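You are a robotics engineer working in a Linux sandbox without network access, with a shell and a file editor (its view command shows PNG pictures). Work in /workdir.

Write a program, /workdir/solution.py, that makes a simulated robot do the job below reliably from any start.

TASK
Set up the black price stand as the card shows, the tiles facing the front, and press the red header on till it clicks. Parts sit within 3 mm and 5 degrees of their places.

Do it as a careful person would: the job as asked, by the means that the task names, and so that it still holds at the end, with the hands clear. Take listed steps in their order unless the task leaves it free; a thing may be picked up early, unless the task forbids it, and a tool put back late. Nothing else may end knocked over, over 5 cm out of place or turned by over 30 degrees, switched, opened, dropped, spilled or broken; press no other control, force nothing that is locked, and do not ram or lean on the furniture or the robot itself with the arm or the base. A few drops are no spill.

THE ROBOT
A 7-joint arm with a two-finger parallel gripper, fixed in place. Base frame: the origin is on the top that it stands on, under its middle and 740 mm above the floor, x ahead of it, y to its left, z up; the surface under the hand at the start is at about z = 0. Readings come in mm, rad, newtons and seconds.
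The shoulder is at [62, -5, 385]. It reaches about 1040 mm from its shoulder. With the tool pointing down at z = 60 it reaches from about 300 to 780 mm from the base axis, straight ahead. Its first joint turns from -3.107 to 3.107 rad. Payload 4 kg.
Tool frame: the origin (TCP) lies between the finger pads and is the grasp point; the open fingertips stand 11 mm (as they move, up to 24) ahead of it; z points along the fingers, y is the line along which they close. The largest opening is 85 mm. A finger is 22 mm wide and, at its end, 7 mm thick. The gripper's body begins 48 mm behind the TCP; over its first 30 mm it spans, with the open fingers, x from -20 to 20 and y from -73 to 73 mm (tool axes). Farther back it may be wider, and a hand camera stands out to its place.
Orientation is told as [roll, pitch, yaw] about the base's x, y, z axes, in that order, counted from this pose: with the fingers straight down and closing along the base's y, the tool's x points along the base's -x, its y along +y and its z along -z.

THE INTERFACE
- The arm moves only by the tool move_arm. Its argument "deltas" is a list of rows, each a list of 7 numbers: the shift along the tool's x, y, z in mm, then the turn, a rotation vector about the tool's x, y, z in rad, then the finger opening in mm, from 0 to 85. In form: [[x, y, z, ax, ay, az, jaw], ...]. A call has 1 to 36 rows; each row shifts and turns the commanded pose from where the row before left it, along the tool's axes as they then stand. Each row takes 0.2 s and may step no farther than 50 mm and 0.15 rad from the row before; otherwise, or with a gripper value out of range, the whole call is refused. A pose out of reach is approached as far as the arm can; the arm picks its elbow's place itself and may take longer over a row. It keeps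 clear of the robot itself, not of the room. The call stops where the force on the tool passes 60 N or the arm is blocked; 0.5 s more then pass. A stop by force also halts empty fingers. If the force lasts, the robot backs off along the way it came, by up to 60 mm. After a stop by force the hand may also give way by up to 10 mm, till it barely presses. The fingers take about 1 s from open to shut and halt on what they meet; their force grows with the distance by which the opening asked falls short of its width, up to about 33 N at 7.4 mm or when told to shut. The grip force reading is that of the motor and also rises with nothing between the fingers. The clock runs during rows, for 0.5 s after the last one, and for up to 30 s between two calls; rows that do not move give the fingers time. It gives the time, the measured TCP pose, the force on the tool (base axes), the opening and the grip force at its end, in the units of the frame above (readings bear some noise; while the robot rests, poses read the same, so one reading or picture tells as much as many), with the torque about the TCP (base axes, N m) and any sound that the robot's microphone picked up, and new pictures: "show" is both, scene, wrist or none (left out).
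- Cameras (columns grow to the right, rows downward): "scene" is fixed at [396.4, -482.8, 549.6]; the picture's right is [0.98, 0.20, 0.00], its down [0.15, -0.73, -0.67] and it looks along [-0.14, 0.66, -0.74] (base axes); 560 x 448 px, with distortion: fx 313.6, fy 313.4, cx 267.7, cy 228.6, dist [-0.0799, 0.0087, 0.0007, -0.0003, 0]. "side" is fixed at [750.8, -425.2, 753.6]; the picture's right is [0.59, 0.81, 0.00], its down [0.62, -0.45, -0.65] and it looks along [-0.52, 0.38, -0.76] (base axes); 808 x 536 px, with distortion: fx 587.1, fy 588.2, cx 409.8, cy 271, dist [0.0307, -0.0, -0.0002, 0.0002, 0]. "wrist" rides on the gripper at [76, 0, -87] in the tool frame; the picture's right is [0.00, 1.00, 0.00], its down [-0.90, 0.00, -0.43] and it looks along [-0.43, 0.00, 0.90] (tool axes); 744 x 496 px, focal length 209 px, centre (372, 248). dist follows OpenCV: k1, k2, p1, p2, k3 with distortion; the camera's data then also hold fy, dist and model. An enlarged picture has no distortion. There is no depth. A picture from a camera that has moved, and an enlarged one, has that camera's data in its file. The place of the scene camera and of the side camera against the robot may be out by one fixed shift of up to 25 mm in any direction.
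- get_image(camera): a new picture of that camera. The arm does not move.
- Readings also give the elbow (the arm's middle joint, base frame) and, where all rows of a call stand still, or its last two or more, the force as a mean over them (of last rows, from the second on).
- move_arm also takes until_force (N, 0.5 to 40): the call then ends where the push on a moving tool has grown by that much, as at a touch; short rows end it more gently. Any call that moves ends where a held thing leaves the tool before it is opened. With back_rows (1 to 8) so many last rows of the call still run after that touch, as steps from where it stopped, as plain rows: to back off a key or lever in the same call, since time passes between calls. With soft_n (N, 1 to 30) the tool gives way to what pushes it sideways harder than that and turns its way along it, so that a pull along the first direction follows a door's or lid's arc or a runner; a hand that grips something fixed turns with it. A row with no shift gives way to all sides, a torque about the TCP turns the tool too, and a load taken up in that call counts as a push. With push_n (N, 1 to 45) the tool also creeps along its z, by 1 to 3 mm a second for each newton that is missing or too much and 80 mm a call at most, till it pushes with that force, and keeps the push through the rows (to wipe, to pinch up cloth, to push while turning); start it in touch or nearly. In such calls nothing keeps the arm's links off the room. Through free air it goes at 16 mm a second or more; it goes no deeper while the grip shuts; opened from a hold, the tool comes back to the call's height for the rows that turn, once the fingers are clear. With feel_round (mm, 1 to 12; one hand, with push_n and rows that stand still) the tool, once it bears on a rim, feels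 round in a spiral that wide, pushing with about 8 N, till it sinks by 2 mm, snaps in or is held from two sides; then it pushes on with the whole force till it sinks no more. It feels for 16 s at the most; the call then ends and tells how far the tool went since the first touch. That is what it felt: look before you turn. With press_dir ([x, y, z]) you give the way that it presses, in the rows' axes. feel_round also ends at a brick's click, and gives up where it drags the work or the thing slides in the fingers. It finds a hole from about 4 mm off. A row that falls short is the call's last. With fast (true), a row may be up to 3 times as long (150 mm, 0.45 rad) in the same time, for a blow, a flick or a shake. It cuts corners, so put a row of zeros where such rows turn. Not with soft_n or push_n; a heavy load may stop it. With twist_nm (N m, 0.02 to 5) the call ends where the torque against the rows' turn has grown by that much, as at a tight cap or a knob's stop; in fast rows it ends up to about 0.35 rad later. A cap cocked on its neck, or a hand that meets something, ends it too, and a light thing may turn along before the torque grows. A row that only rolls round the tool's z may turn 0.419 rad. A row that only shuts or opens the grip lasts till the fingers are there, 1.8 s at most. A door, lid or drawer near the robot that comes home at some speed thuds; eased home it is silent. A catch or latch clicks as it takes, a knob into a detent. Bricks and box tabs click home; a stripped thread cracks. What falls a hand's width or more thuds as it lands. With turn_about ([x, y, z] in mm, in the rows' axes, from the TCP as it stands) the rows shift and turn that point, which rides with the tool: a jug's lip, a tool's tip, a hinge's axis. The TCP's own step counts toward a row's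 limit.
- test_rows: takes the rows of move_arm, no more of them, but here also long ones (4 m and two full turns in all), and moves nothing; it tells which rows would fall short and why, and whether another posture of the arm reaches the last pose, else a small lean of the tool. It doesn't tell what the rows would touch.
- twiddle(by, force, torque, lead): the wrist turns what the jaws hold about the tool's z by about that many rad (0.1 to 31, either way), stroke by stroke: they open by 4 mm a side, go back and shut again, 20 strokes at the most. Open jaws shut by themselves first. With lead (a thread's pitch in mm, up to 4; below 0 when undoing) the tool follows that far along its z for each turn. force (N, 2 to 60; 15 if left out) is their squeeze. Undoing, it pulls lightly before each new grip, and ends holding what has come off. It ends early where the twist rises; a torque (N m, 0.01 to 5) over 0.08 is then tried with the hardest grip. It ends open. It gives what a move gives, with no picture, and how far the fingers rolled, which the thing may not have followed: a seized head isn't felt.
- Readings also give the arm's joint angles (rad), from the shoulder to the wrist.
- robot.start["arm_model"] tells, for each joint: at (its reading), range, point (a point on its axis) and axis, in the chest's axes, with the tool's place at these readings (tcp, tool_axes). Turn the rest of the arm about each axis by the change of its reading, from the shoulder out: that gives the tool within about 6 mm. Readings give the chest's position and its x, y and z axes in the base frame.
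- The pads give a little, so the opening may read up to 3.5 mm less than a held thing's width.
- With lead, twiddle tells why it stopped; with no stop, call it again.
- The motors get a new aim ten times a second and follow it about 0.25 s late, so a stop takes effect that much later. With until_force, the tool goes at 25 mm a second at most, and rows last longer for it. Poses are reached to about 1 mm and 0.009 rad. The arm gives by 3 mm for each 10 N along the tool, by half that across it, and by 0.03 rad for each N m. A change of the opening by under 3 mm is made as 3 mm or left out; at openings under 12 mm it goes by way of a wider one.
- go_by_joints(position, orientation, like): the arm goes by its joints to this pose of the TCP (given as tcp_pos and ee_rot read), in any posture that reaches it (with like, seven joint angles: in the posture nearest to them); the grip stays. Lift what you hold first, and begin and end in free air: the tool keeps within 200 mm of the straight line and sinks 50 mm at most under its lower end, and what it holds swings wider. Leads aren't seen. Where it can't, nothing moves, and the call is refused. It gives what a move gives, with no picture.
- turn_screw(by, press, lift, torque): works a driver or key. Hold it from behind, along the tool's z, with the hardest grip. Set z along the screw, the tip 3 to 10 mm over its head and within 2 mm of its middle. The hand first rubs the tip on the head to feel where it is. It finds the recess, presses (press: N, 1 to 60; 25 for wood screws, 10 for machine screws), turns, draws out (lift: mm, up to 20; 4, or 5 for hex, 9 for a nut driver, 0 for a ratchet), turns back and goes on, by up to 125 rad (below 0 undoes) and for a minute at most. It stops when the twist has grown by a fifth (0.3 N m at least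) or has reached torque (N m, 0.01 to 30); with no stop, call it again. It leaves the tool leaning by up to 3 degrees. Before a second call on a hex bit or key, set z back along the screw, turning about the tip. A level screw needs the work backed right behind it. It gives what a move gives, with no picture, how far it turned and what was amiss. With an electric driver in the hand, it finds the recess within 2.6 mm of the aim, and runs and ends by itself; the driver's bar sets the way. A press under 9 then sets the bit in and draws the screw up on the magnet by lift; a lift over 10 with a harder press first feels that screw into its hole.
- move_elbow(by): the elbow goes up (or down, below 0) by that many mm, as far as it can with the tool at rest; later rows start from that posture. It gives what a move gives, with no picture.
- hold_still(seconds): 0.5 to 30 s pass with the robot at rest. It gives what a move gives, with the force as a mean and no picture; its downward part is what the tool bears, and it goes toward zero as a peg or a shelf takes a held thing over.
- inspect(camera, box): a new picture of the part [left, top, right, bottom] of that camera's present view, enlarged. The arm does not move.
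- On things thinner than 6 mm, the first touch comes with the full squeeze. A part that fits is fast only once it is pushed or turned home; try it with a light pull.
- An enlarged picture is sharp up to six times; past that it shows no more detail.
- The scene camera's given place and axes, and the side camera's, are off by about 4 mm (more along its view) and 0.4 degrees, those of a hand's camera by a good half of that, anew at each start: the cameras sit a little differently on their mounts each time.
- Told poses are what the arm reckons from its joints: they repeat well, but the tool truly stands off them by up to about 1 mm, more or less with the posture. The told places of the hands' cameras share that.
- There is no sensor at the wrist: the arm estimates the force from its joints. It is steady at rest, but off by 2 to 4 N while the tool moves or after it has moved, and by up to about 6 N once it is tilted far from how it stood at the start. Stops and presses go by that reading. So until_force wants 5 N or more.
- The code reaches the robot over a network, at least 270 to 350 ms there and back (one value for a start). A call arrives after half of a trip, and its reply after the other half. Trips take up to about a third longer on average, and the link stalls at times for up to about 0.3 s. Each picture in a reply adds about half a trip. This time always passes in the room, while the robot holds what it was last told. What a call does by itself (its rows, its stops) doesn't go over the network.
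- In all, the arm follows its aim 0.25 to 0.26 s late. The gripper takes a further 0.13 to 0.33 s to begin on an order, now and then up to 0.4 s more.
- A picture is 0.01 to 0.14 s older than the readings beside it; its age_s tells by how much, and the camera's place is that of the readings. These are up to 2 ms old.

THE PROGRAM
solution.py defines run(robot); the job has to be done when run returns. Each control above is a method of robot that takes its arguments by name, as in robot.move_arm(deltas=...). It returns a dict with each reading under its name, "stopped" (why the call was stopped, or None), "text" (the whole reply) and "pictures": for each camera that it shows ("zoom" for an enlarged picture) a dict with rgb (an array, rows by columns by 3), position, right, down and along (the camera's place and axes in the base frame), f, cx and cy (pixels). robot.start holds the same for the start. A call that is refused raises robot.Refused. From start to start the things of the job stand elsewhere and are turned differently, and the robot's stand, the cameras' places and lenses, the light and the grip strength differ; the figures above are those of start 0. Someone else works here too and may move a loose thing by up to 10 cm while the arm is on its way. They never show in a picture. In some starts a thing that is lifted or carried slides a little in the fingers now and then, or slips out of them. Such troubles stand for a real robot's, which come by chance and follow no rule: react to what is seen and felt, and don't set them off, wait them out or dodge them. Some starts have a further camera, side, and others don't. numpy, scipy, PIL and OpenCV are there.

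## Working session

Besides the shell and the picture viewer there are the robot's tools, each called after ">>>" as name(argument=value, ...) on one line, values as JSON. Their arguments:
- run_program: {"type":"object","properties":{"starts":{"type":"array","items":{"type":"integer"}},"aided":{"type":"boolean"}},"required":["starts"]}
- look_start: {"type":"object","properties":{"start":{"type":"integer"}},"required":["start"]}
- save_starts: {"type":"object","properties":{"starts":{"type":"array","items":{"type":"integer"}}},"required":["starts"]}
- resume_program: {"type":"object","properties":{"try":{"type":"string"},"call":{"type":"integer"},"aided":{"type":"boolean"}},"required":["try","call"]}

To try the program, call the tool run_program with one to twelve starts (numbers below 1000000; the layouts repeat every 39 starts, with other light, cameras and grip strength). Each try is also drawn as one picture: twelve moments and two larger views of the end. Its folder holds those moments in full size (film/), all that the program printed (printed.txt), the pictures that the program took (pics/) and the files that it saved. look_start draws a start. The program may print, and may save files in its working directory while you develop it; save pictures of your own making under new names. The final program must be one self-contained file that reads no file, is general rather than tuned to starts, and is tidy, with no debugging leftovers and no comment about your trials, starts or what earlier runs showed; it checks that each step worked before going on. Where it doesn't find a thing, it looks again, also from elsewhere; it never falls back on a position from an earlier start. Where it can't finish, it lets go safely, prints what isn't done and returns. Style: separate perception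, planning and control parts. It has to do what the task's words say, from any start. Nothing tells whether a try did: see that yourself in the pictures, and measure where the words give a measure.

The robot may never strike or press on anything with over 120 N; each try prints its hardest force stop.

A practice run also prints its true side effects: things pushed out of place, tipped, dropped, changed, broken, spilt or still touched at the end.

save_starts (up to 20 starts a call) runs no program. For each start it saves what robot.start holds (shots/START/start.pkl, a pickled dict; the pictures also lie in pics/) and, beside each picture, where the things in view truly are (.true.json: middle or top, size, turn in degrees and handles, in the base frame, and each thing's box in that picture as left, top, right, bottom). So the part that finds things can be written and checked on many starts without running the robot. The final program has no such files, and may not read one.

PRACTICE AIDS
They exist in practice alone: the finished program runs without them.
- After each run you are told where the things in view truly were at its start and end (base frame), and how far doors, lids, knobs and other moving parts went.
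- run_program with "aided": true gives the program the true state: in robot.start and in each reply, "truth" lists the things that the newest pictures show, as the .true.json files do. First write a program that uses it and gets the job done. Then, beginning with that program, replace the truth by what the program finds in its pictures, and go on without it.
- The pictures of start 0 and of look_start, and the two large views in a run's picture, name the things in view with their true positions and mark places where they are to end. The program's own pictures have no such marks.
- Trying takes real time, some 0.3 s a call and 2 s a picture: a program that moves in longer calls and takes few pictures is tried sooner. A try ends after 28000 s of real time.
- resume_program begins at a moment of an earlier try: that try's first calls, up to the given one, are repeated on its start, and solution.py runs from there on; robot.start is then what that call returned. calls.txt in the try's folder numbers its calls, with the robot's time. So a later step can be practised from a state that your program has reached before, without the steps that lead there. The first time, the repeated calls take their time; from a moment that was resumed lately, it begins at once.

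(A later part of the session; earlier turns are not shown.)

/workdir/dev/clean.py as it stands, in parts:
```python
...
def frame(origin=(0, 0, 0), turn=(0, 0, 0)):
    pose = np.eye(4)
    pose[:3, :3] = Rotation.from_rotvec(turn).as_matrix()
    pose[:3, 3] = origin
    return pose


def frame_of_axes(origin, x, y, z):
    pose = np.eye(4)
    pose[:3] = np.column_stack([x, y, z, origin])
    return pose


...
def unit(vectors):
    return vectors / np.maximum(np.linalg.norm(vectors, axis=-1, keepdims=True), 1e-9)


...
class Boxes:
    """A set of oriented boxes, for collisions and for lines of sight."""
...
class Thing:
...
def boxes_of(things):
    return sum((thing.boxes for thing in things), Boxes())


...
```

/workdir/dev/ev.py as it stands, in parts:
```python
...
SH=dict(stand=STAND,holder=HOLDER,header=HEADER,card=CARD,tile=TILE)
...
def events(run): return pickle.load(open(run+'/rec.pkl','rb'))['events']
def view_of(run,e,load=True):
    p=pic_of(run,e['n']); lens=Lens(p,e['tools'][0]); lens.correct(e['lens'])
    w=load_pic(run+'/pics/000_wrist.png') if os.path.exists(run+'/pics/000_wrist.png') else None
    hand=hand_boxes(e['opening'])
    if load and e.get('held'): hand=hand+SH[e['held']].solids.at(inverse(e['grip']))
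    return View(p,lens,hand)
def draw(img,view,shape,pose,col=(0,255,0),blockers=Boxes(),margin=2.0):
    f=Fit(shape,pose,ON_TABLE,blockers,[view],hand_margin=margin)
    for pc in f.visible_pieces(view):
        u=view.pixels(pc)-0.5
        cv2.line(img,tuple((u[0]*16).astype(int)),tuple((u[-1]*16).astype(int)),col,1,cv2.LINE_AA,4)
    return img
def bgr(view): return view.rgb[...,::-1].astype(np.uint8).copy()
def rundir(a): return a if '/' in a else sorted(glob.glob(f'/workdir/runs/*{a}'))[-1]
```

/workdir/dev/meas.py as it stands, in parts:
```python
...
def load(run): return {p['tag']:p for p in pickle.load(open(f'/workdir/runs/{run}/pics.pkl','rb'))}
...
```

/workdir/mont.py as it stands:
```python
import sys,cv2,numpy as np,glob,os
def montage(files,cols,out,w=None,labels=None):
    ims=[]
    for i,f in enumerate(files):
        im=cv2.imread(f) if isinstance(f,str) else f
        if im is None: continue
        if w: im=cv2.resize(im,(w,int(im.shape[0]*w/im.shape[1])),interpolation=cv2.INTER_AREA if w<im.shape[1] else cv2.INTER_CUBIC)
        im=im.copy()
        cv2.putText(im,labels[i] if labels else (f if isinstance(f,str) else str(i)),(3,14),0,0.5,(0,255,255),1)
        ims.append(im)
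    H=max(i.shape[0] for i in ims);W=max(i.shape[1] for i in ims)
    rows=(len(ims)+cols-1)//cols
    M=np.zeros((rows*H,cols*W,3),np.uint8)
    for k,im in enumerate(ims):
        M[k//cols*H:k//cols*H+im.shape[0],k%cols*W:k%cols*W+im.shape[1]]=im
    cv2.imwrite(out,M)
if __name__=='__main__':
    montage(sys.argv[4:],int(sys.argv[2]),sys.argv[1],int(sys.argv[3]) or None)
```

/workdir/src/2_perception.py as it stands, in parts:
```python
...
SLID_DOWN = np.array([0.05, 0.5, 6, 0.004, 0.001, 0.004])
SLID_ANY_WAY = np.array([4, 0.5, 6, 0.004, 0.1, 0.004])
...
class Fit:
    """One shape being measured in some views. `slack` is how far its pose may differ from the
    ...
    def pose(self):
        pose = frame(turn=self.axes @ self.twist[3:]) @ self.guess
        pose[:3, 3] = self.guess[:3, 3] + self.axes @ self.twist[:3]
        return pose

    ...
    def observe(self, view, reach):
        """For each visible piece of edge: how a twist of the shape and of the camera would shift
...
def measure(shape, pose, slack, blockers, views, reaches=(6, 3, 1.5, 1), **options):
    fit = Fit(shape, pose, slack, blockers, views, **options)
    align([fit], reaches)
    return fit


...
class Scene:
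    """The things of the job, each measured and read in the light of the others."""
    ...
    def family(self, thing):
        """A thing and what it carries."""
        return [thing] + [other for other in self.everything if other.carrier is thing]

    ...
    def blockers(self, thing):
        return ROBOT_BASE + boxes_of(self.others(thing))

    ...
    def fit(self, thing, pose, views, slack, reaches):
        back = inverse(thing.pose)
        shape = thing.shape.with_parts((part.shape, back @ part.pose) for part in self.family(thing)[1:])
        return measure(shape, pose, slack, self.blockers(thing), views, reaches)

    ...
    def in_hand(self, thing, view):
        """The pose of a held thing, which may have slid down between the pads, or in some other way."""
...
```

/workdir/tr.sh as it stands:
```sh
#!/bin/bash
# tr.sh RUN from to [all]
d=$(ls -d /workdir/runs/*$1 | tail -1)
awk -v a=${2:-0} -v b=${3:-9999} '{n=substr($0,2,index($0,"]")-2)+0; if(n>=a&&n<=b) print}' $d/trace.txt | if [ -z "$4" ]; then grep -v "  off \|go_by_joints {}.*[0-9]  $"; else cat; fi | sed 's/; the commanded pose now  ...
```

```bash
cd /workdir && cat dev/inhand.py dev/ev.py; sed -n 282,362p src/2_perception.py; python3 dev/inhand.py 017_start4 238 242 245 251
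```

```text
from ev import *
from mont import montage
def scene_of(e,lens):
    S=Scene(lens); me=None
    for k,p,m,fam in e['things']:
        t=Thing(k,SH[k],p); S.things.append(t); t.fam=fam
        if m: me=t
    for t in S.things:
        if t.fam: t.carrier=me
    return S,me
if __name__=='__main__':
    run=rundir(sys.argv[1]); ns=[int(a) for a in sys.argv[2:]]
    ims=[];L=[]
    for e in events(run):
        if e['n'] in ns and e['n'] not in L:
            v=view_of(run,e); S,me=scene_of(e,v.lens)
            if e['kind']=='in_hand':
                t=Thing('t',SH[e['shape']],e['pose'])
                ims.append(draw(bgr(v),v,t.shape,S.in_hand(t,v),blockers=S.blockers(t),margin=0.5))
            else:
                im=bgr(v)
                for t in S.family(me): draw(im,v,t.shape,t.pose,blockers=boxes_of(o for o in S.things if o is not t))
                ims.append(im)
            L.append(e['n'])
    montage(ims,3,'/workdir/tmp/m.png',600,[str(n) for n in L])
import sys,json,glob,pickle,time,os
sys.path.insert(0,'/workdir')
import numpy as np
from clean import *
import clean
np.set_printoptions(precision=2,suppress=True,linewidth=170)
SH=dict(stand=STAND,holder=HOLDER,header=HEADER,card=CARD,tile=TILE)
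def load_pic(f):
    p={k:(np.array(v) if isinstance(v,list) else v) for k,v in json.load(open(f[:-4]+'.json')).items()}
    p['rgb']=cv2.imread(f)[...,::-1].copy(); return p
def pic_of(run,n):
    calls=[l.split() for l in open(run+'/calls.txt')]
    k=sum(1 for c in calls if int(c[0])<=n and c[3] in('get_image','inspect'))
    files=sorted((f for f in glob.glob(f'{run}/pics/*.png') if not os.path.basename(f).startswith('000')),key=lambda f:int(os.path.basename(f).split('_')[0]))
    return load_pic(files[k-1])
def events(run): return pickle.load(open(run+'/rec.pkl','rb'))['events']
def view_of(run,e,load=True):
    p=pic_of(run,e['n']); lens=Lens(p,e['tools'][0]); lens.correct(e['lens'])
    w=load_pic(run+'/pics/000_wrist.png') if os.path.exists(run+'/pics/000_wrist.png') else None
    hand=hand_boxes(e['opening'])
    if load and e.get('held'): hand=hand+SH[e['held']].solids.at(inverse(e['grip']))
    return View(p,lens,hand)
def draw(img,view,shape,pose,col=(0,255,0),blockers=Boxes(),margin=2.0):
    f=Fit(shape,pose,ON_TABLE,blockers,[view],hand_margin=margin)
    for pc in f.visible_pieces(view):
        u=view.pixels(pc)-0.5
        cv2.line(img,tuple((u[0]*16).astype(int)),tuple((u[-1]*16).astype(int)),col,1,cv2.LINE_AA,4)
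    return img
def bgr(view): return view.rgb[...,::-1].astype(np.uint8).copy()
def rundir(a): return a if '/' in a else sorted(glob.glob(f'/workdir/runs/*{a}'))[-1]
    poses = poses[(poses[:, 2, 3] - np.abs(poses[:, 2, :3]) @ half > -5) & ~known.grown(3).contain(poses[:, :3, 3])]
    pieces, faces = shape.pieces[::2], shape.faces[::2]
    points = pieces[:, 2] @ poses[:, :3, :3].swapaxes(1, 2) + poses[:, None, :3, 3]
    directions = unit(pieces[:, 4] - pieces[:, 0]) @ poses[:, :3, :3].swapaxes(1, 2)
    scores = np.zeros(len(poses))
    for lines in all_lines:
        eyes = ((lines.view.eye - poses[:, None, :3, 3]) @ poses[:, :3, :3])[:, 0]
        facing = (np.einsum("pfk,nk->npf", faces, eyes) > np.abs(faces) @ half).any(2)
        scores += (lines.support(points, directions, 2.0) * facing).sum(1) / facing.sum(1)
    best = []
    while len(best) < count and scores.max(initial=0) > 0:
        best.append(poses[scores.argmax()])
        parallel = np.abs((poses[:, :3, :3] * best[-1][:3, :3]).sum(1)).min(1) > 0.96
        scores[parallel & (np.linalg.norm((poses - best[-1])[:, :3, 3], axis=1) < 6)] = 0
    return best


# ---- Fine measurement: a shape's edges are drawn onto the edges in the pictures ------

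ON_TABLE = np.array([20, 20, 0.05, 2e-4, 2e-4, 0.2])
AS_SEEN = np.array([20, 20, 0.5, 0.002, 0.002, 0.2])
IN_SEAT = np.array([2, 2, 0.05, 0.001, 0.001, 0.02])
TUMBLED = np.array([20, 20, 3, 0.05, 0.05, 0.2])
SLID_DOWN = np.array([0.05, 0.5, 6, 0.004, 0.001, 0.004])
SLID_ANY_WAY = np.array([4, 0.5, 6, 0.004, 0.1, 0.004])
MOUNT_SLACK = np.array([2.0, 2.0, 4.0, 0.004, 0.004, 0.004])
TRIES = np.vstack([np.zeros(6), np.random.default_rng(0).uniform(-1, 1, (4000, 6))])


class Fit:
    """One shape being measured in some views. `slack` is how far its pose may differ from the
    guess, as three shifts and three turns about the axes of the pose `axes`."""

    def __init__(self, shape, pose, slack, blockers, views, axes=np.eye(4), hand_margin=2.0):
        self.shape, self.guess, self.slack, self.views = shape, pose, slack, list(views)
        self.blockers, self.axes, self.hand_margin = blockers, axes[:3, :3], hand_margin
        self.twist, self.match, self.seen = np.zeros(6), 0.0, 0

    @property
    def pose(self):
        pose = frame(turn=self.axes @ self.twist[3:]) @ self.guess
        pose[:3, 3] = self.guess[:3, 3] + self.axes @ self.twist[:3]
        return pose

    def visible_pieces(self, view):
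        pose = self.pose
        pieces = carry(pose, self.shape.pieces)
        normals = self.shape.faces @ pose[:3, :3].T
        facing = (normals @ unit(view.eye - pieces[:, 2])[..., None])[..., 0]
        blockers = self.blockers + self.shape.solids.at(pose).grown(-0.4)
        keep = (facing.max(1) > 0.05) & view.shows(pieces[:, ::2], blockers, self.hand_margin).all(1)
        keep &= np.linalg.norm(view.pixels(pieces[:, 4]) - view.pixels(pieces[:, 0]), axis=1) > 1.5
        cut_off = np.where(facing.min(1, keepdims=True) > 0.05, 0.5, np.abs(facing) > np.abs(facing[:, ::-1]))
        return (pieces - self.shape.bevels[:, None, None] * cut_off[:, None] @ normals)[keep]

    def expected(self, ridges, slopes, span, reach):
        """Where on its profile each piece's edge lies if the shape is moved to meet most ridges."""
        radius = np.linalg.norm(self.shape.pieces[:, 2], axis=1).mean()
        tries = TRIES * np.minimum(1.5 * self.slack, 0.8 * reach / np.repeat([1, radius], 3))
        spots = 18 + np.round(slopes @ tries.T * (20 / span)[:, None]).astype(int)
        bumps = np.pad(cv2.GaussianBlur(ridges, (9, 1), 1.8), ((0, 0), (0, 1)))
        votes = np.take_along_axis(bumps, np.clip(spots, -1, 37), axis=1).sum(0)
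        return spots[:, np.argmax(votes * (1 - 0.02 * (TRIES ** 2).sum(1)))]

    def observe(self, view, reach):
        """For each visible piece of edge: how a twist of the shape and of the camera would shift
        it, how far off the picture's edge lies, that edge's strength and the size of a pixel."""
        pieces = self.visible_pieces(view)
        if len(pieces) == 0:
            return None
        middles, pixels, local = pieces[:, 2], view.pixels(pieces), view.local(pieces[:, 2])
        normals = unit(pixels[:, 4] - pixels[:, 0])[:, ::-1] * (-1, 1)
        ways = np.column_stack([normals, -(normals * local[:, :2]).sum(1) / local[:, 2]])
        by_camera = -np.hstack([ways, np.cross(local, ways)])
        ways = ways @ view.camera[:3, :3].T
        by_shape = np.hstack([ways @ self.axes, np.cross(middles - self.pose[:3, 3], ways) @ self.axes])

        pixel = local[:, 2] / view.f
        span = np.maximum(reach, 3 * pixel)
        offsets = (span / pixel)[:, None] * np.linspace(-1, 1, 41)
        spots = pixels[:, :, None] + (offsets[..., None] * normals[:, None])[:, None]
```

```bash
cd /workdir && cat > dev/inhand.py <<'EOF'
from ev import *
from mont import montage
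def scene_of(e,lens):
    S=Scene(lens); me=None; S.everything=[]
    for k,p,m,fam in e['things']:
        t=Thing(k,SH[k],p,is_found=True); S.everything.append(t); t.fam=fam
        if m: me=t
    for t in S.everything:
        if t.fam: t.carrier=me
    return S,me
if __name__=='__main__':
    run=rundir(sys.argv[1]); ns=[int(a) for a in sys.argv[2:]]
    ims=[];L=[]
    for e in events(run):
        if e['n'] in ns and e['n'] not in L:
            v=view_of(run,e); S,me=scene_of(e,v.lens)
            if e['kind']=='in_hand':
                me.pose=e['pose']
                ims.append(draw(bgr(v),v,me.shape,S.in_hand(me,v),blockers=S.blockers(me),margin=0.5))
            else:
                im=bgr(v)
                for t in S.family(me): draw(im,v,t.shape,t.pose,blockers=boxes_of(o for o in S.things if o is not t))
                ims.append(im)
            L.append(e['n'])
    montage(ims,min(3,len(ims)) if len(ims)!=4 else 2,'/workdir/tmp/m.png',600,[str(n) for n in L])
EOF
python3 dev/inhand.py 017_start4 238 242 245 251
```

```text
(no output)
```

View /workdir/tmp/m.png

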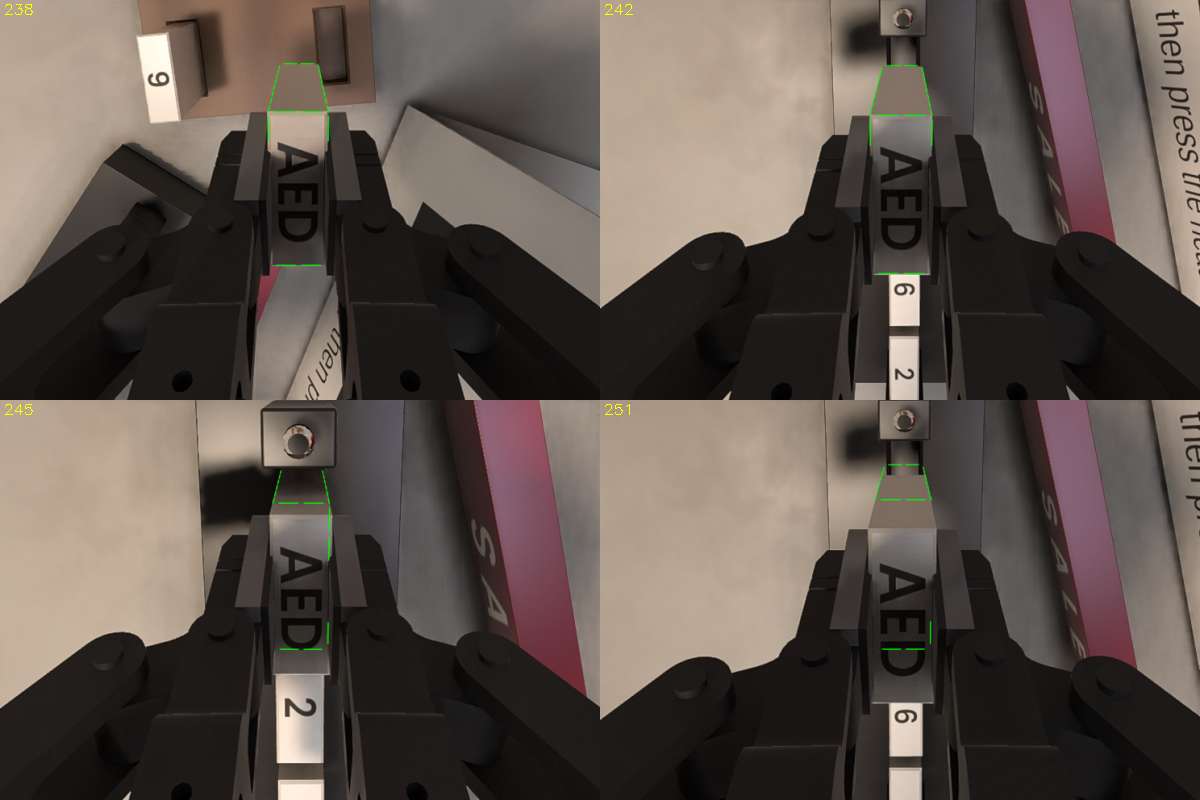

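```bash
cd /workdir/dev && cat > t_hand.py <<'EOF'
from inhand import *
import re
def hyp(S,thing,view):
    closing = view.tool[:3, 1]
    down = unit(closing * closing[2] - Z)
    options = dict(blockers=S.blockers(thing), views=[view], hand_margin=0.5, reaches=(6, 3, 1.5, 1), axes=frame_of_axes(0 * Z, np.cross(closing, down), closing, down))
    fits = [measure(thing.shape, frame(slide * down) @ thing.pose, SLID_DOWN, **options) for slide in (0, 8, 16, 24)]
    fits.append(measure(thing.shape, max(fits, key=lambda fit: fit.match).pose, SLID_ANY_WAY, **options))
    return ["%.2f/%d s%.1f"%(f.match,f.seen,(f.pose-thing.pose)[:3,3]@down) for f in fits]
run=rundir(sys.argv[1])
for e in events(run):
    if e['kind']=='in_hand' and (len(sys.argv)<3 or e['n'] in map(int,sys.argv[2:])):
        v=view_of(run,e); S,me=scene_of(e,v.lens); me.pose=e['pose']
        print(e['n'],e['shape'],hyp(S,me,v))
EOF
python3 t_hand.py 017_start4 | head -40; ls ../runs
```

```text
58 tile ['1.00/23 s0.2', '0.74/23 s9.2', '0.61/23 s18.9', '0.59/22 s23.8', '1.00/23 s-0.3']
62 tile ['1.00/21 s-0.1', '0.83/23 s8.7', '0.83/23 s13.0', '0.65/23 s22.4', '1.00/23 s-0.8']
65 tile ['1.00/21 s-0.1', '0.90/21 s8.8', '0.89/19 s12.9', '0.75/16 s29.7', '1.00/23 s-1.0']
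79 tile ['0.92/24 s1.9', '1.00/24 s3.7', '0.79/24 s20.0', '0.79/24 s20.0', '1.00/24 s3.4']
104 tile ['0.96/27 s-0.0', '0.42/26 s4.9', '0.52/31 s11.6', '0.43/35 s22.5', '0.96/26 s0.2']
128 tile ['1.00/30 s0.3', '1.00/25 s0.3', '0.33/33 s12.7', '0.14/35 s16.5', '1.00/30 s0.9']
131 tile ['0.96/25 s-0.1', '0.92/25 s0.1', '0.34/29 s16.4', '0.43/30 s25.8', '1.00/27 s-0.6']
133 tile ['0.84/25 s0.1', '0.80/25 s0.2', '0.57/30 s22.7', '0.57/30 s25.5', '1.00/25 s-0.2']
148 tile ['1.00/24 s0.2', '1.00/24 s0.2', '0.62/24 s16.9', '0.54/24 s24.5', '1.00/24 s0.1']
151 tile ['1.00/24 s0.1', '0.75/24 s9.0', '0.75/24 s16.5', '0.75/24 s16.5', '1.00/24 s-0.6']
154 tile ['1.00/14 s3.8', '1.00/14 s3.8', '0.83/12 s13.4', '1.00/8 s21.6', '1.00/14 s1.0']
168 tile ['1.00/24 s-0.3', '1.00/24 s-0.3', '1.00/24 s-0.2', '0.78/23 s29.1', '1.00/28 s-1.3']
193 tile ['1.00/24 s0.4', '1.00/24 s0.8', '0.75/24 s15.5', '0.75/24 s22.6', '1.00/24 s-0.3']
196 tile ['1.00/24 s-0.6', '1.00/24 s-0.5', '0.71/24 s15.1', '0.71/24 s22.4', '0.96/24 s-1.3']
199 tile ['1.00/24 s-0.6', '1.00/24 s0.3', '0.89/18 s15.5', '0.88/16 s23.1', '1.00/24 s-2.4']
213 tile ['1.00/24 s-0.8', '0.75/24 s8.8', '0.68/22 s20.3', '0.68/22 s23.8', '1.00/24 s-1.0']
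238 tile ['0.96/24 s2.7', '0.96/24 s2.7', '0.73/22 s13.2', '0.65/23 s25.2', '0.92/24 s2.4']
242 tile ['1.00/24 s0.2', '0.86/22 s10.4', '0.86/22 s10.4', '0.87/23 s22.4', '1.00/24 s-0.5']
245 tile ['0.96/24 s0.1', '1.00/21 s10.0', '0.89/19 s13.1', '1.00/12 s25.7', '0.94/18 s7.2']
251 tile ['0.83/23 s-0.1', '0.87/23 s11.9', '0.88/24 s16.1', '0.80/25 s20.0', '0.91/23 s11.1']
254 tile ['0.65/23 s-0.1', '0.57/23 s4.2', '0.68/28 s18.3', '0.62/32 s23.8', '0.61/28 s19.8']
257 tile ['1.00/24 s4.1', '1.00/24 s4.1', '0.91/22 s18.2', '0.82/22 s23.6', '1.00/23 s3.3']
263 tile ['0.83/24 s-0.2', '0.72/25 s4.2', '0.75/28 s14.3', '0.70/30 s19.6', '0.75/6 s-4.1']
266 tile ['0.74/23 s0.1', '0.64/25 s4.4', '0.67/30 s19.7', '0.68/31 s19.7', '0.74/23 s-3.2']
269 tile ['0.92/24 s-0.3', '0.92/25 s4.1', '0.79/24 s19.5', '0.79/24 s19.6', '0.92/24 s0.2']
275 tile ['0.74/23 s0.1', '0.68/25 s4.4', '0.68/28 s14.5', '0.69/32 s20.0', '0.75/6 s-3.7']
278 tile ['0.67/24 s-0.2', '0.72/25 s4.2', '0.69/32 s19.7', '0.69/32 s19.8', '0.70/23 s0.7']
281 tile ['0.88/24 s-4.3', '0.92/24 s9.8', '0.88/25 s14.9', '0.71/24 s25.9', '0.92/24 s10.7']
287 tile ['0.54/28 s5.0', '0.52/29 s5.1', '0.56/32 s17.8', '0.56/32 s18.0', '0.57/28 s3.9']
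290 tile ['0.43/28 s-0.2', '0.37/30 s5.3', '0.37/30 s18.2', '0.50/32 s22.0', '0.47/32 s20.6']
293 tile ['0.93/28 s-0.0', '0.87/31 s5.6', '0.81/26 s17.9', '0.81/26 s18.1', '0.82/28 s4.2']
299 tile ['0.40/30 s5.4', '0.44/32 s5.4', '0.50/32 s17.9', '0.41/32 s17.8', '0.41/29 s3.5']
302 tile ['0.57/28 s-0.0', '0.47/30 s5.6', '0.66/32 s18.5', '0.62/32 s18.4', '0.67/27 s4.2']
305 tile ['0.80/30 s5.4', '0.81/31 s5.5', '0.77/26 s18.4', '0.81/26 s18.4', '0.87/30 s6.7']
311 tile ['0.50/28 s-0.3', '0.48/31 s11.9', '0.47/30 s12.0', '0.41/32 s24.3', '0.58/12 s-7.5']
314 tile ['0.50/28 s-0.4', '0.50/32 s12.3', '0.50/32 s12.3', '0.44/32 s24.2', '0.52/29 s1.0']
317 tile ['0.75/32 s-0.2', '0.79/28 s12.2', '0.75/28 s12.9', '0.73/26 s21.9', '0.82/28 s12.5']
323 tile ['0.53/32 s-0.2', '0.47/32 s3.9', '0.41/32 s15.7', '0.44/32 s21.6', '0.53/32 s1.1']
326 tile ['0.56/32 s0.2', '0.47/32 s4.1', '0.41/32 s14.8', '0.47/32 s22.3', '0.46/28 s-13.0']
329 tile ['0.78/32 s0.6', '0.72/32 s3.7', '0.54/28 s15.6', '0.54/24 s23.2', '0.78/32 s-2.7']
002_start1
004_start13
005_start13
006_start1
007_start1
008_start1
009_start0
009_start19
010_start0
010_start1
010_start10
010_start11
010_start2
010_start3
010_start4
010_start5
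010_start6
010_start7
010_start8
010_start9
011_start12
011_start13
011_start14
011_start15
011_start16
011_start17
011_start18
011_start19
011_start20
011_start21
011_start22
011_start23
012_start24
012_start25
012_start26
012_start27
012_start28
012_start30
012_start31
012_start32
012_start33
012_start34
012_start35
012_start37
013_start1
014_start0
014_start10
014_start11
014_start12
014_start2
014_start3
014_start4
014_start5
014_start6
014_start7
014_start8
014_start9
015_start0
016_start1
016_start4
017_start12
017_start4
017_start5
017_start6
```

```bash
cd /workdir/dev && cat > mk_hand.py <<'EOF'
from inhand import *
cases=[]
for run in sorted(glob.glob('/workdir/runs/01[0-7]_*')):
    if not os.path.exists(run+'/rec.pkl'): continue
    k=0
    try: evs=events(run)
    except Exception as x: print(run,x); continue
    for e in evs:
        if e['kind']!='in_hand' or not e.get('truth'): continue
        if run.endswith('017_start4') and e['n']>258: continue
        key={'header':'header'}.get(e['shape'],' tile')
        c=[np.array(t['centre'],float) for t in e['truth'] if key in t['name'] and 'centre' in t]
        if not c: continue
        c=min(c,key=lambda c:np.linalg.norm(c-e['pose'][:3,3]))
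        if np.linalg.norm(c-e['pose'][:3,3])>25: continue
        cases.append((run,e,c)); k+=1
    print(run[-12:],k,end='; ')
pickle.dump(cases,open('../tmp/hand_cases.pkl','wb')); print(len(cases))
d=np.array([c-e['pose'][:3,3] for r,e,c in cases]); print(np.percentile(d,[1,5,25,50,75,95,99],axis=0)); print(cases[0][1].keys())
EOF
python3 mk_hand.py
```

```text
/workdir/runs/010_start0 'events'
/workdir/runs/010_start1 'events'
/workdir/runs/010_start10 'events'
/workdir/runs/010_start11 'events'
/workdir/runs/010_start2 'events'
/workdir/runs/010_start3 'events'
/workdir/runs/010_start4 'events'
/workdir/runs/010_start5 'events'
/workdir/runs/010_start6 'events'
/workdir/runs/010_start7 'events'
/workdir/runs/010_start8 'events'
/workdir/runs/010_start9 'events'
/workdir/runs/011_start12 'events'
/workdir/runs/011_start13 'events'
/workdir/runs/011_start14 'events'
/workdir/runs/011_start15 'events'
/workdir/runs/011_start16 'events'
/workdir/runs/011_start17 'events'
/workdir/runs/011_start18 'events'
/workdir/runs/011_start19 'events'
/workdir/runs/011_start20 'events'
/workdir/runs/011_start21 'events'
/workdir/runs/011_start22 'events'
/workdir/runs/011_start23 'events'
/workdir/runs/012_start24 'events'
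/workdir/runs/012_start25 'events'
/workdir/runs/012_start26 'events'
/workdir/runs/012_start27 'events'
/workdir/runs/012_start28 'events'
/workdir/runs/012_start30 'events'
/workdir/runs/012_start31 'events'
/workdir/runs/012_start32 'events'
/workdir/runs/012_start33 'events'
/workdir/runs/012_start34 'events'
/workdir/runs/012_start35 'events'
/workdir/runs/012_start37 'events'
s/013_start1 15; s/014_start0 15; /014_start10 15; /014_start11 15; /014_start12 19; s/014_start2 0; s/014_start3 15; s/014_start4 0; s/014_start5 0; s/014_start6 0; s/014_start7 31; s/014_start8 15; s/014_start9 6; s/016_start1 47; s/016_start4 0; /017_start12 13; s/017_start4 22; s/017_start5 39; s/017_start6 30; 297
[[-2.19 -2.16 -5.34]
 [-1.54 -1.61 -4.04]
 [-0.56 -0.94 -1.73]
 [ 0.03 -0.41 -0.9 ]
 [ 0.61  0.13 -0.1 ]
 [ 1.45  0.77  0.91]
 [ 2.37  1.63  2.49]]
dict_keys(['n', 'kind', 'shape', 'pose', 'truth', 'tools', 'lens', 'opening'])
```

```bash
cd /workdir/dev && cat > t_hand.py <<'EOF'
from inhand import *
cases=pickle.load(open('../tmp/hand_cases.pkl','rb'))
def setup(run,e):
    v=view_of(run,e,load=False)
    if 'things' in e: S,me=scene_of(e,v.lens); bl=S.blockers(me)
    else: bl=Boxes()
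    return v,bl
def scan(shape,pose,view,bl,slides):
    closing = view.tool[:3, 1]
    down = unit(closing * closing[2] - Z)
    axes=frame_of_axes(0 * Z, np.cross(closing, down), closing, down)
    out=[]
    for s in slides:
        f=Fit(shape,frame(s*down)@pose,SLID_DOWN,bl,[view],axes=axes,hand_margin=0.5)
        o=f.observe(view,1.0)
        if o is None: out.append(None); continue
        by,_,found,strength,pixel=o
        out.append((by[:,2],found,strength,pixel))
    return out,down
if __name__=='__main__':
    data=[]
    for run,e,c in cases:
        v,bl=setup(run,e)
        slides=np.arange(-30,30.1,1.0)
        out,down=scan(SH[e['shape']],e['pose'],v,bl,slides)
        data.append((run[-11:],e['n'],e['shape'],(c-e['pose'][:3,3])@down,out))
    pickle.dump(data,open('../tmp/hand_scan.pkl','wb'))
    for d in data:
        if d[0].endswith('7_start4') and d[1] in (245,): 
            for s in (0,10):
                print(s); print(np.array(d[4][30+s]).T)
EOF
time python3 t_hand.py
```

```text
0
[[-0.07  0.15  7.94  0.18]
 [ 0.07  0.04  9.56  0.18]
 [-0.29 -0.15  4.22  0.18]
 [-0.29 -0.16  3.59  0.18]
 [-0.63 -0.02  7.38  0.19]
 [-0.63 -0.04  5.78  0.19]
 [ 0.    0.21  3.97  0.26]
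 [ 0.    0.26  4.07  0.25]
 [ 0.    0.27  3.83  0.24]
 [ 0.    0.28  6.25  0.22]
 [ 0.    0.27  8.79  0.21]
 [ 0.    0.29  9.52  0.2 ]
 [ 0.    0.3  10.52  0.19]
 [ 0.   -0.23  2.57  0.26]
 [ 0.    0.2   0.99  0.25]
 [ 0.   -0.31  0.34  0.24]
 [ 0.   -0.1   0.32  0.22]
 [ 0.   -0.04  3.96  0.21]
 [ 0.   -0.01  5.11  0.2 ]
 [ 0.   -0.    6.36  0.19]]
10
[[-0.27 -0.03  0.54  0.2 ]
 [-0.27 -0.42  0.49  0.2 ]
 [-0.58 -0.02  2.53  0.21]
 [-0.58 -0.09  2.35  0.21]
 [ 0.    0.16  3.89  0.27]
 [ 0.    0.19  4.04  0.25]
 [ 0.    0.21  3.82  0.24]
 [ 0.    0.24  5.72  0.23]
 [ 0.    0.22  7.62  0.22]
 [ 0.    0.22  9.22  0.2 ]
 [ 0.   -0.35  3.89  0.27]
 [ 0.    0.04  0.89  0.25]
 [ 0.    0.35  0.64  0.24]
 [ 0.   -0.09  0.34  0.23]
 [ 0.   -0.07  2.6   0.22]
 [ 0.   -0.05  4.64  0.2 ]]
real	1m4.225s
user	1m2.861s
sys	0m0.647s
```

```bash
cd /workdir/dev && cat > t_hand2.py <<'EOF'
from ev import *
data=pickle.load(open('../tmp/hand_scan.pkl','rb'))
slides=np.arange(-30,30.1,1.0)
def curve(out,p,k,b,w):
    sc=[]
    for o in out:
        if o is None: sc.append(0); continue
        sens,found,st,px=o
        wt=np.abs(sens)**p if p else 1+0*sens
        sc.append((wt*(st/(st+k)*np.exp(-(found/w)**2)-b)).sum())
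    return np.array(sc)
for p,k,b,w in itertools.product((0,0.5,1),(1.5,4),(0.,0.2),(0.7,1.5)):
    res={'tile':[],'header':[]}
    for name,n,shape,true,out in data:
        c=curve(out,p,k,b,w)
        for off in (0,-6,-12,8):   # guess = truth + off
            rel=slides-(true+off)
            m=(rel>-12)&(rel<20)
            est=slides[m][np.argmax((c-0.002*abs(c).max()*np.abs(rel))[m])]
            res[shape].append(est-true)
    print(p,k,b,w,*[(s,len(r),int((np.abs(r)>4).sum()),int((np.abs(r)>7).sum()),round(float(np.std(r)),2)) for s,r in res.items()])
EOF
python3 t_hand2.py
```

```text
0 1.5 0.0 0.7 ('tile', 1088, 244, 198, 5.0) ('header', 100, 4, 0, 1.35)
0 1.5 0.0 1.5 ('tile', 1088, 334, 272, 4.99) ('header', 100, 1, 1, 2.52)
0 1.5 0.2 0.7 ('tile', 1088, 148, 113, 4.45) ('header', 100, 4, 0, 1.37)
0 1.5 0.2 1.5 ('tile', 1088, 208, 164, 4.58) ('header', 100, 0, 0, 1.23)
0 4 0.0 0.7 ('tile', 1088, 204, 156, 4.51) ('header', 100, 4, 0, 1.26)
0 4 0.0 1.5 ('tile', 1088, 270, 213, 4.7) ('header', 100, 0, 0, 1.2)
0 4 0.2 0.7 ('tile', 1088, 115, 80, 4.12) ('header', 100, 4, 0, 1.29)
0 4 0.2 1.5 ('tile', 1088, 125, 95, 4.18) ('header', 100, 0, 0, 1.2)
0.5 1.5 0.0 0.7 ('tile', 1088, 77, 45, 2.65) ('header', 100, 0, 0, 1.27)
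0.5 1.5 0.0 1.5 ('tile', 1088, 145, 102, 3.31) ('header', 100, 0, 0, 1.22)
0.5 1.5 0.2 0.7 ('tile', 1088, 57, 22, 2.13) ('header', 100, 0, 0, 1.23)
0.5 1.5 0.2 1.5 ('tile', 1088, 86, 46, 2.45) ('header', 100, 0, 0, 1.23)
0.5 4 0.0 0.7 ('tile', 1088, 64, 34, 2.35) ('header', 100, 0, 0, 1.26)
0.5 4 0.0 1.5 ('tile', 1088, 113, 70, 2.89) ('header', 100, 1, 1, 2.33)
0.5 4 0.2 0.7 ('tile', 1088, 50, 20, 2.1) ('header', 100, 0, 0, 1.17)
0.5 4 0.2 1.5 ('tile', 1088, 65, 25, 2.06) ('header', 100, 0, 0, 1.23)
1 1.5 0.0 0.7 ('tile', 1088, 63, 29, 2.33) ('header', 100, 1, 1, 2.32)
1 1.5 0.0 1.5 ('tile', 1088, 99, 55, 2.79) ('header', 100, 2, 2, 2.76)
1 1.5 0.2 0.7 ('tile', 1088, 39, 9, 1.48) ('header', 100, 0, 0, 1.29)
1 1.5 0.2 1.5 ('tile', 1088, 72, 30, 1.99) ('header', 100, 0, 0, 1.23)
1 4 0.0 0.7 ('tile', 1088, 66, 36, 2.47) ('header', 100, 1, 1, 2.23)
1 4 0.0 1.5 ('tile', 1088, 81, 51, 2.74) ('header', 100, 0, 0, 1.23)
1 4 0.2 0.7 ('tile', 1088, 42, 13, 1.88) ('header', 100, 0, 0, 1.27)
1 4 0.2 1.5 ('tile', 1088, 62, 22, 2.13) ('header', 100, 0, 0, 1.23)
```

```bash
cd /workdir/dev && cat > t_hand3.py <<'EOF'
from t_hand import *
from multiprocessing import Pool
def firm(fit,view):
    seen=fit.observe(view,1.0)
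    if not seen: return 0.0
    by,_,found,st,_=seen
    return np.abs(by[:,2])@(st/(st+1.5)*np.exp(-(found/0.7)**2)-0.2)
VAR={'a':(np.array([0.05,0.5,6,0.004,0.001,0.004]),(3,1.5,1)),'b':(np.array([0.4,0.5,4,0.004,0.005,0.004]),(3,1.5,1)),'c':(np.array([0.4,0.5,4,0.004,0.005,0.004]),(2,1))}
def one(case):
    run,e,c=case
    v,bl=setup(run,e); shape=SH[e['shape']]
    closing=v.tool[:3,1]; down=unit(closing*closing[2]-Z); axes=frame_of_axes(0*Z,np.cross(closing,down),closing,down)
    true=(c-e['pose'][:3,3])@down
    out={}
    for k,(slack,reaches) in VAR.items():
        rows=[]
        for s in range(-24,33,4):
            f=measure(shape,frame(s*down)@e['pose'],slack,bl,[v],reaches,axes=axes,hand_margin=0.5)
            rows.append((s,(f.pose-e['pose'])[:3,3]@down,f.match,firm(f,v),(f.pose[:3,3]-c)@axes[:3,0]))
        out[k]=np.array(rows)
    return run[-11:],e['n'],e['shape'],true,out
if __name__=='__main__':
    cv2.setNumThreads(1)
    with Pool(2) as p: data=p.map(one,cases)
    pickle.dump(data,open('../tmp/hand_scan3.pkl','wb'))
EOF
time OMP_NUM_THREADS=1 python3 t_hand3.py
cat > t_hand4.py <<'EOF'
from ev import *
data=pickle.load(open('../tmp/hand_scan3.pkl','rb'))
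for var in 'abc':
  for col,pen in ((2,0.002),(3,0.0),(3,0.01),(3,0.02),(3,0.04)):
    res={}; bad=[]
    for name,n,shape,true,out in data:
        r=out[var]
        for off in (0,-8,-12,8):
            rel=r[:,0]-off
            m=(rel>=-8)&(rel<=20)
            k=np.argmax((r[:,col]-pen*np.abs(r[:,1]-off))[m]); est=r[m][k,1]
            res.setdefault((shape[0],off),[]).append(est-true)
            if abs(est-true)>5 and off==0: bad.append((name,n,round(est-true)))
    print(var,col,pen,*[(s,int((np.abs(r)>4).sum()),int((np.abs(r)>7).sum())) for s,r in res.items()], bad[:4] if pen==0.02 else '')
EOF
python3 t_hand4.py
```

```text
a 2 0.002 (('t', 0), 18, 9) (('t', -8), 46, 28) (('t', -12), 52, 35) (('t', 8), 18, 13) (('h', 0), 0, 0) (('h', -8), 6, 5) (('h', -12), 10, 10) (('h', 8), 0, 0) 
a 3 0.0 (('t', 0), 14, 6) (('t', -8), 16, 8) (('t', -12), 16, 8) (('t', 8), 10, 4) (('h', 0), 1, 1) (('h', -8), 2, 2) (('h', -12), 2, 2) (('h', 8), 1, 1) 
a 3 0.01 (('t', 0), 13, 5) (('t', -8), 20, 11) (('t', -12), 23, 14) (('t', 8), 9, 3) (('h', 0), 1, 1) (('h', -8), 2, 2) (('h', -12), 2, 2) (('h', 8), 1, 1) 
a 3 0.02 (('t', 0), 11, 4) (('t', -8), 23, 13) (('t', -12), 32, 23) (('t', 8), 9, 4) (('h', 0), 0, 0) (('h', -8), 2, 2) (('h', -12), 2, 2) (('h', 8), 1, 1) [('/014_start3', 64, -9), ('/014_start7', 180, -6), ('/014_start7', 190, -6), ('/016_start1', 340, -7)]
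a 3 0.04 (('t', 0), 11, 4) (('t', -8), 33, 22) (('t', -12), 52, 45) (('t', 8), 13, 4) (('h', 0), 0, 0) (('h', -8), 1, 1) (('h', -12), 4, 4) (('h', 8), 1, 1) 
b 2 0.002 (('t', 0), 18, 10) (('t', -8), 52, 33) (('t', -12), 57, 40) (('t', 8), 17, 13) (('h', 0), 0, 0) (('h', -8), 6, 5) (('h', -12), 12, 12) (('h', 8), 0, 0) 
b 3 0.0 (('t', 0), 14, 5) (('t', -8), 15, 7) (('t', -12), 14, 6) (('t', 8), 9, 4) (('h', 0), 0, 0) (('h', -8), 2, 2) (('h', -12), 2, 2) (('h', 8), 0, 0) 
b 3 0.01 (('t', 0), 13, 4) (('t', -8), 19, 9) (('t', -12), 20, 10) (('t', 8), 8, 4) (('h', 0), 0, 0) (('h', -8), 2, 2) (('h', -12), 2, 2) (('h', 8), 0, 0) 
b 3 0.02 (('t', 0), 12, 4) (('t', -8), 24, 12) (('t', -12), 27, 17) (('t', 8), 8, 4) (('h', 0), 0, 0) (('h', -8), 2, 2) (('h', -12), 2, 2) (('h', 8), 0, 0) [('/014_start3', 64, -9), ('/014_start7', 170, -6), ('/014_start7', 180, -6), ('/016_start1', 340, -8)]
b 3 0.04 (('t', 0), 13, 4) (('t', -8), 31, 17) (('t', -12), 46, 39) (('t', 8), 9, 4) (('h', 0), 0, 0) (('h', -8), 1, 1) (('h', -12), 4, 4) (('h', 8), 0, 0) 
c 2 0.002 (('t', 0), 14, 6) (('t', -8), 55, 34) (('t', -12), 61, 43) (('t', 8), 15, 13) (('h', 0), 0, 0) (('h', -8), 5, 4) (('h', -12), 9, 9) (('h', 8), 0, 0) 
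c 3 0.0 (('t', 0), 15, 3) (('t', -8), 17, 5) (('t', -12), 15, 4) (('t', 8), 7, 4) (('h', 0), 0, 0) (('h', -8), 2, 2) (('h', -12), 2, 2) (('h', 8), 0, 0) 
c 3 0.01 (('t', 0), 14, 3) (('t', -8), 20, 8) (('t', -12), 19, 8) (('t', 8), 6, 4) (('h', 0), 0, 0) (('h', -8), 2, 2) (('h', -12), 2, 2) (('h', 8), 0, 0) 
c 3 0.02 (('t', 0), 14, 3) (('t', -8), 25, 11) (('t', -12), 29, 17) (('t', 8), 6, 4) (('h', 0), 0, 0) (('h', -8), 1, 1) (('h', -12), 2, 2) (('h', 8), 0, 0) [('/014_start7', 160, -5), ('/014_start7', 170, -6), ('/014_start7', 180, -6), ('/014_start7', 190, -6)]
c 3 0.04 (('t', 0), 12, 3) (('t', -8), 30, 14) (('t', -12), 44, 38) (('t', 8), 7, 3) (('h', 0), 0, 0) (('h', -8), 1, 1) (('h', -12), 2, 2) (('h', 8), 0, 0) 
real	1m17.064s
user	2m29.504s
sys	0m1.575s
```

```bash
cd /workdir/dev && cat > t_hand4.py <<'EOF'
from ev import *
data=pickle.load(open('../tmp/hand_scan3.pkl','rb'))
for name,n,shape,true,out in data:
    r=out['c']; o=[]
    for off in (0,-8,-12,8):
        rel=r[:,0]-off
        m=(rel>=-8)&(rel<=20)
        k=np.argmax((r[:,3]-0.005*np.abs(r[:,1]-off))[m]); o.append((round(r[m][k,1]-true),round(r[m][k,2],2),round(r[m][k,3],2)))
    if max(abs(a[0]) for a in o)>4: print(name,n,shape,round(true,1),[tuple(map(float,a)) for a in o])
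EOF
python3 t_hand4.py
```

```text
/014_start0 121 header -0.5 [(0.0, 1.0, 1.31), (-15.0, 0.94, 1.38), (-15.0, 0.94, 1.38), (0.0, 1.0, 1.31)]
/014_start0 124 header -0.5 [(-1.0, 1.0, 1.33), (-18.0, 1.0, 1.38), (-18.0, 1.0, 1.38), (-1.0, 1.0, 1.33)]
014_start11 107 tile 0.4 [(-5.0, 0.92, 0.8), (-5.0, 0.92, 0.8), (-21.0, 1.0, 0.84), (13.0, 0.92, 0.79)]
/014_start3 64 tile 0.9 [(-1.0, 0.55, 1.35), (-9.0, 0.65, 1.35), (-9.0, 0.65, 1.35), (-1.0, 0.55, 1.35)]
/014_start7 143 tile 1.2 [(-1.0, 0.78, 0.78), (-10.0, 0.73, 0.78), (-10.0, 0.73, 0.78), (-1.0, 0.78, 0.78)]
/014_start7 150 tile 3.2 [(-2.0, 1.0, 0.63), (-10.0, 0.85, 0.63), (-10.0, 0.85, 0.63), (-2.0, 1.0, 0.63)]
/014_start7 160 tile 3.6 [(-5.0, 1.0, 0.63), (-5.0, 1.0, 0.63), (-5.0, 1.0, 0.63), (-1.0, 0.8, 0.61)]
/014_start7 163 tile 3.6 [(0.0, 1.0, 0.64), (0.0, 1.0, 0.64), (-18.0, 0.79, 0.58), (0.0, 1.0, 0.64)]
/014_start7 170 tile 4.0 [(-6.0, 1.0, 0.63), (-6.0, 1.0, 0.63), (-6.0, 1.0, 0.63), (1.0, 1.0, 0.62)]
/014_start7 173 tile 3.8 [(-2.0, 1.0, 0.47), (-20.0, 0.64, 0.56), (-20.0, 0.64, 0.56), (2.0, 1.0, 0.46)]
/014_start7 180 tile 4.3 [(-6.0, 1.0, 0.61), (-6.0, 1.0, 0.61), (-6.0, 1.0, 0.61), (-6.0, 1.0, 0.61)]
/014_start7 183 tile 4.3 [(3.0, 1.0, 0.56), (-21.0, 0.57, 0.53), (-21.0, 0.57, 0.53), (3.0, 1.0, 0.56)]
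/014_start7 190 tile 4.4 [(-6.0, 0.83, 0.65), (-6.0, 0.83, 0.65), (-6.0, 0.83, 0.65), (3.0, 1.0, 0.53)]
/016_start1 305 tile 2.6 [(-7.0, 1.0, 1.31), (-7.0, 1.0, 1.31), (-7.0, 1.0, 1.31), (-3.0, 1.0, 1.23)]
/016_start1 340 tile 4.5 [(-7.0, 1.0, 1.56), (-7.0, 1.0, 1.56), (-7.0, 1.0, 1.56), (-3.0, 1.0, 1.32)]
/016_start1 376 tile 2.3 [(-2.0, 1.0, 1.7), (-5.0, 1.0, 1.71), (-5.0, 1.0, 1.71), (-2.0, 1.0, 1.7)]
/016_start1 379 tile 2.4 [(-6.0, 1.0, 1.52), (-6.0, 1.0, 1.52), (-6.0, 1.0, 1.52), (-3.0, 0.96, 1.08)]
/017_start4 251 tile -8.7 [(-1.0, 1.0, 1.29), (-1.0, 1.0, 1.29), (-1.0, 1.0, 1.29), (25.0, 0.88, 0.54)]
/017_start4 254 tile -19.6 [(24.0, 0.57, 0.51), (24.0, 0.57, 0.51), (-2.0, 1.0, 0.99), (24.0, 0.57, 0.51)]
/017_start4 257 tile -19.9 [(24.0, 1.0, 0.75), (24.0, 1.0, 0.75), (-2.0, 0.92, 0.95), (24.0, 1.0, 0.75)]
/017_start5 111 tile 3.0 [(-6.0, 0.92, 0.97), (-6.0, 0.92, 0.97), (-6.0, 0.92, 0.97), (-3.0, 0.92, 0.9)]
```

```bash
cd /workdir && grep -h "RECOVER go_by\|RECOVER.*refused" runs/01[3-7]*/trace.txt | sed 's/^\[[ 0-9]*\]//' | sort | uniq -c | cut -c1-400; ./tr.sh 017_start12 0 999 | grep -n "move tile\|refused" | head
```

```text
      7  RECOVER <run_path>.Trouble: go_by_joints was refused: it found no way there; nothing moved
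     13  RECOVER go_by_joints was refused: it found no way there; nothing moved
18:[ 27] move tile (106.9 -215.1 39.0 y158.4 t0.0) -> (426.4 -255.3 43.0 y-1.4 t0.0) cost 2.9 w14 lean 15/15 grip [-6.85  0.   25.58]
46:[ 56] move tile (207.0 -205.9 7.1 y116.0 t88.7) -> (426.4 -255.3 43.0 y-1.4 t0.0) cost 13.1 w40 lean 29/60 grip [ 0.   21.34 27.32]
55:[ 65] RECOVER go_by_joints was refused: it found no way there; nothing moved
59:[ 69] RECOVER go_by_joints was refused: it found no way there; nothing moved
63:[ 73] RECOVER go_by_joints was refused: it found no way there; nothing moved
67:[ 78] RECOVER go_by_joints was refused: it found no way there; nothing moved
69:[ 80] RECOVER go_by_joints was refused: it found no way there; nothing moved
71:[ 82] RECOVER go_by_joints was refused: it found no way there; nothing moved
73:[ 84] RECOVER go_by_joints was refused: it found no way there; nothing moved
75:[ 86] RECOVER go_by_joints was refused: it found no way there; nothing moved
```

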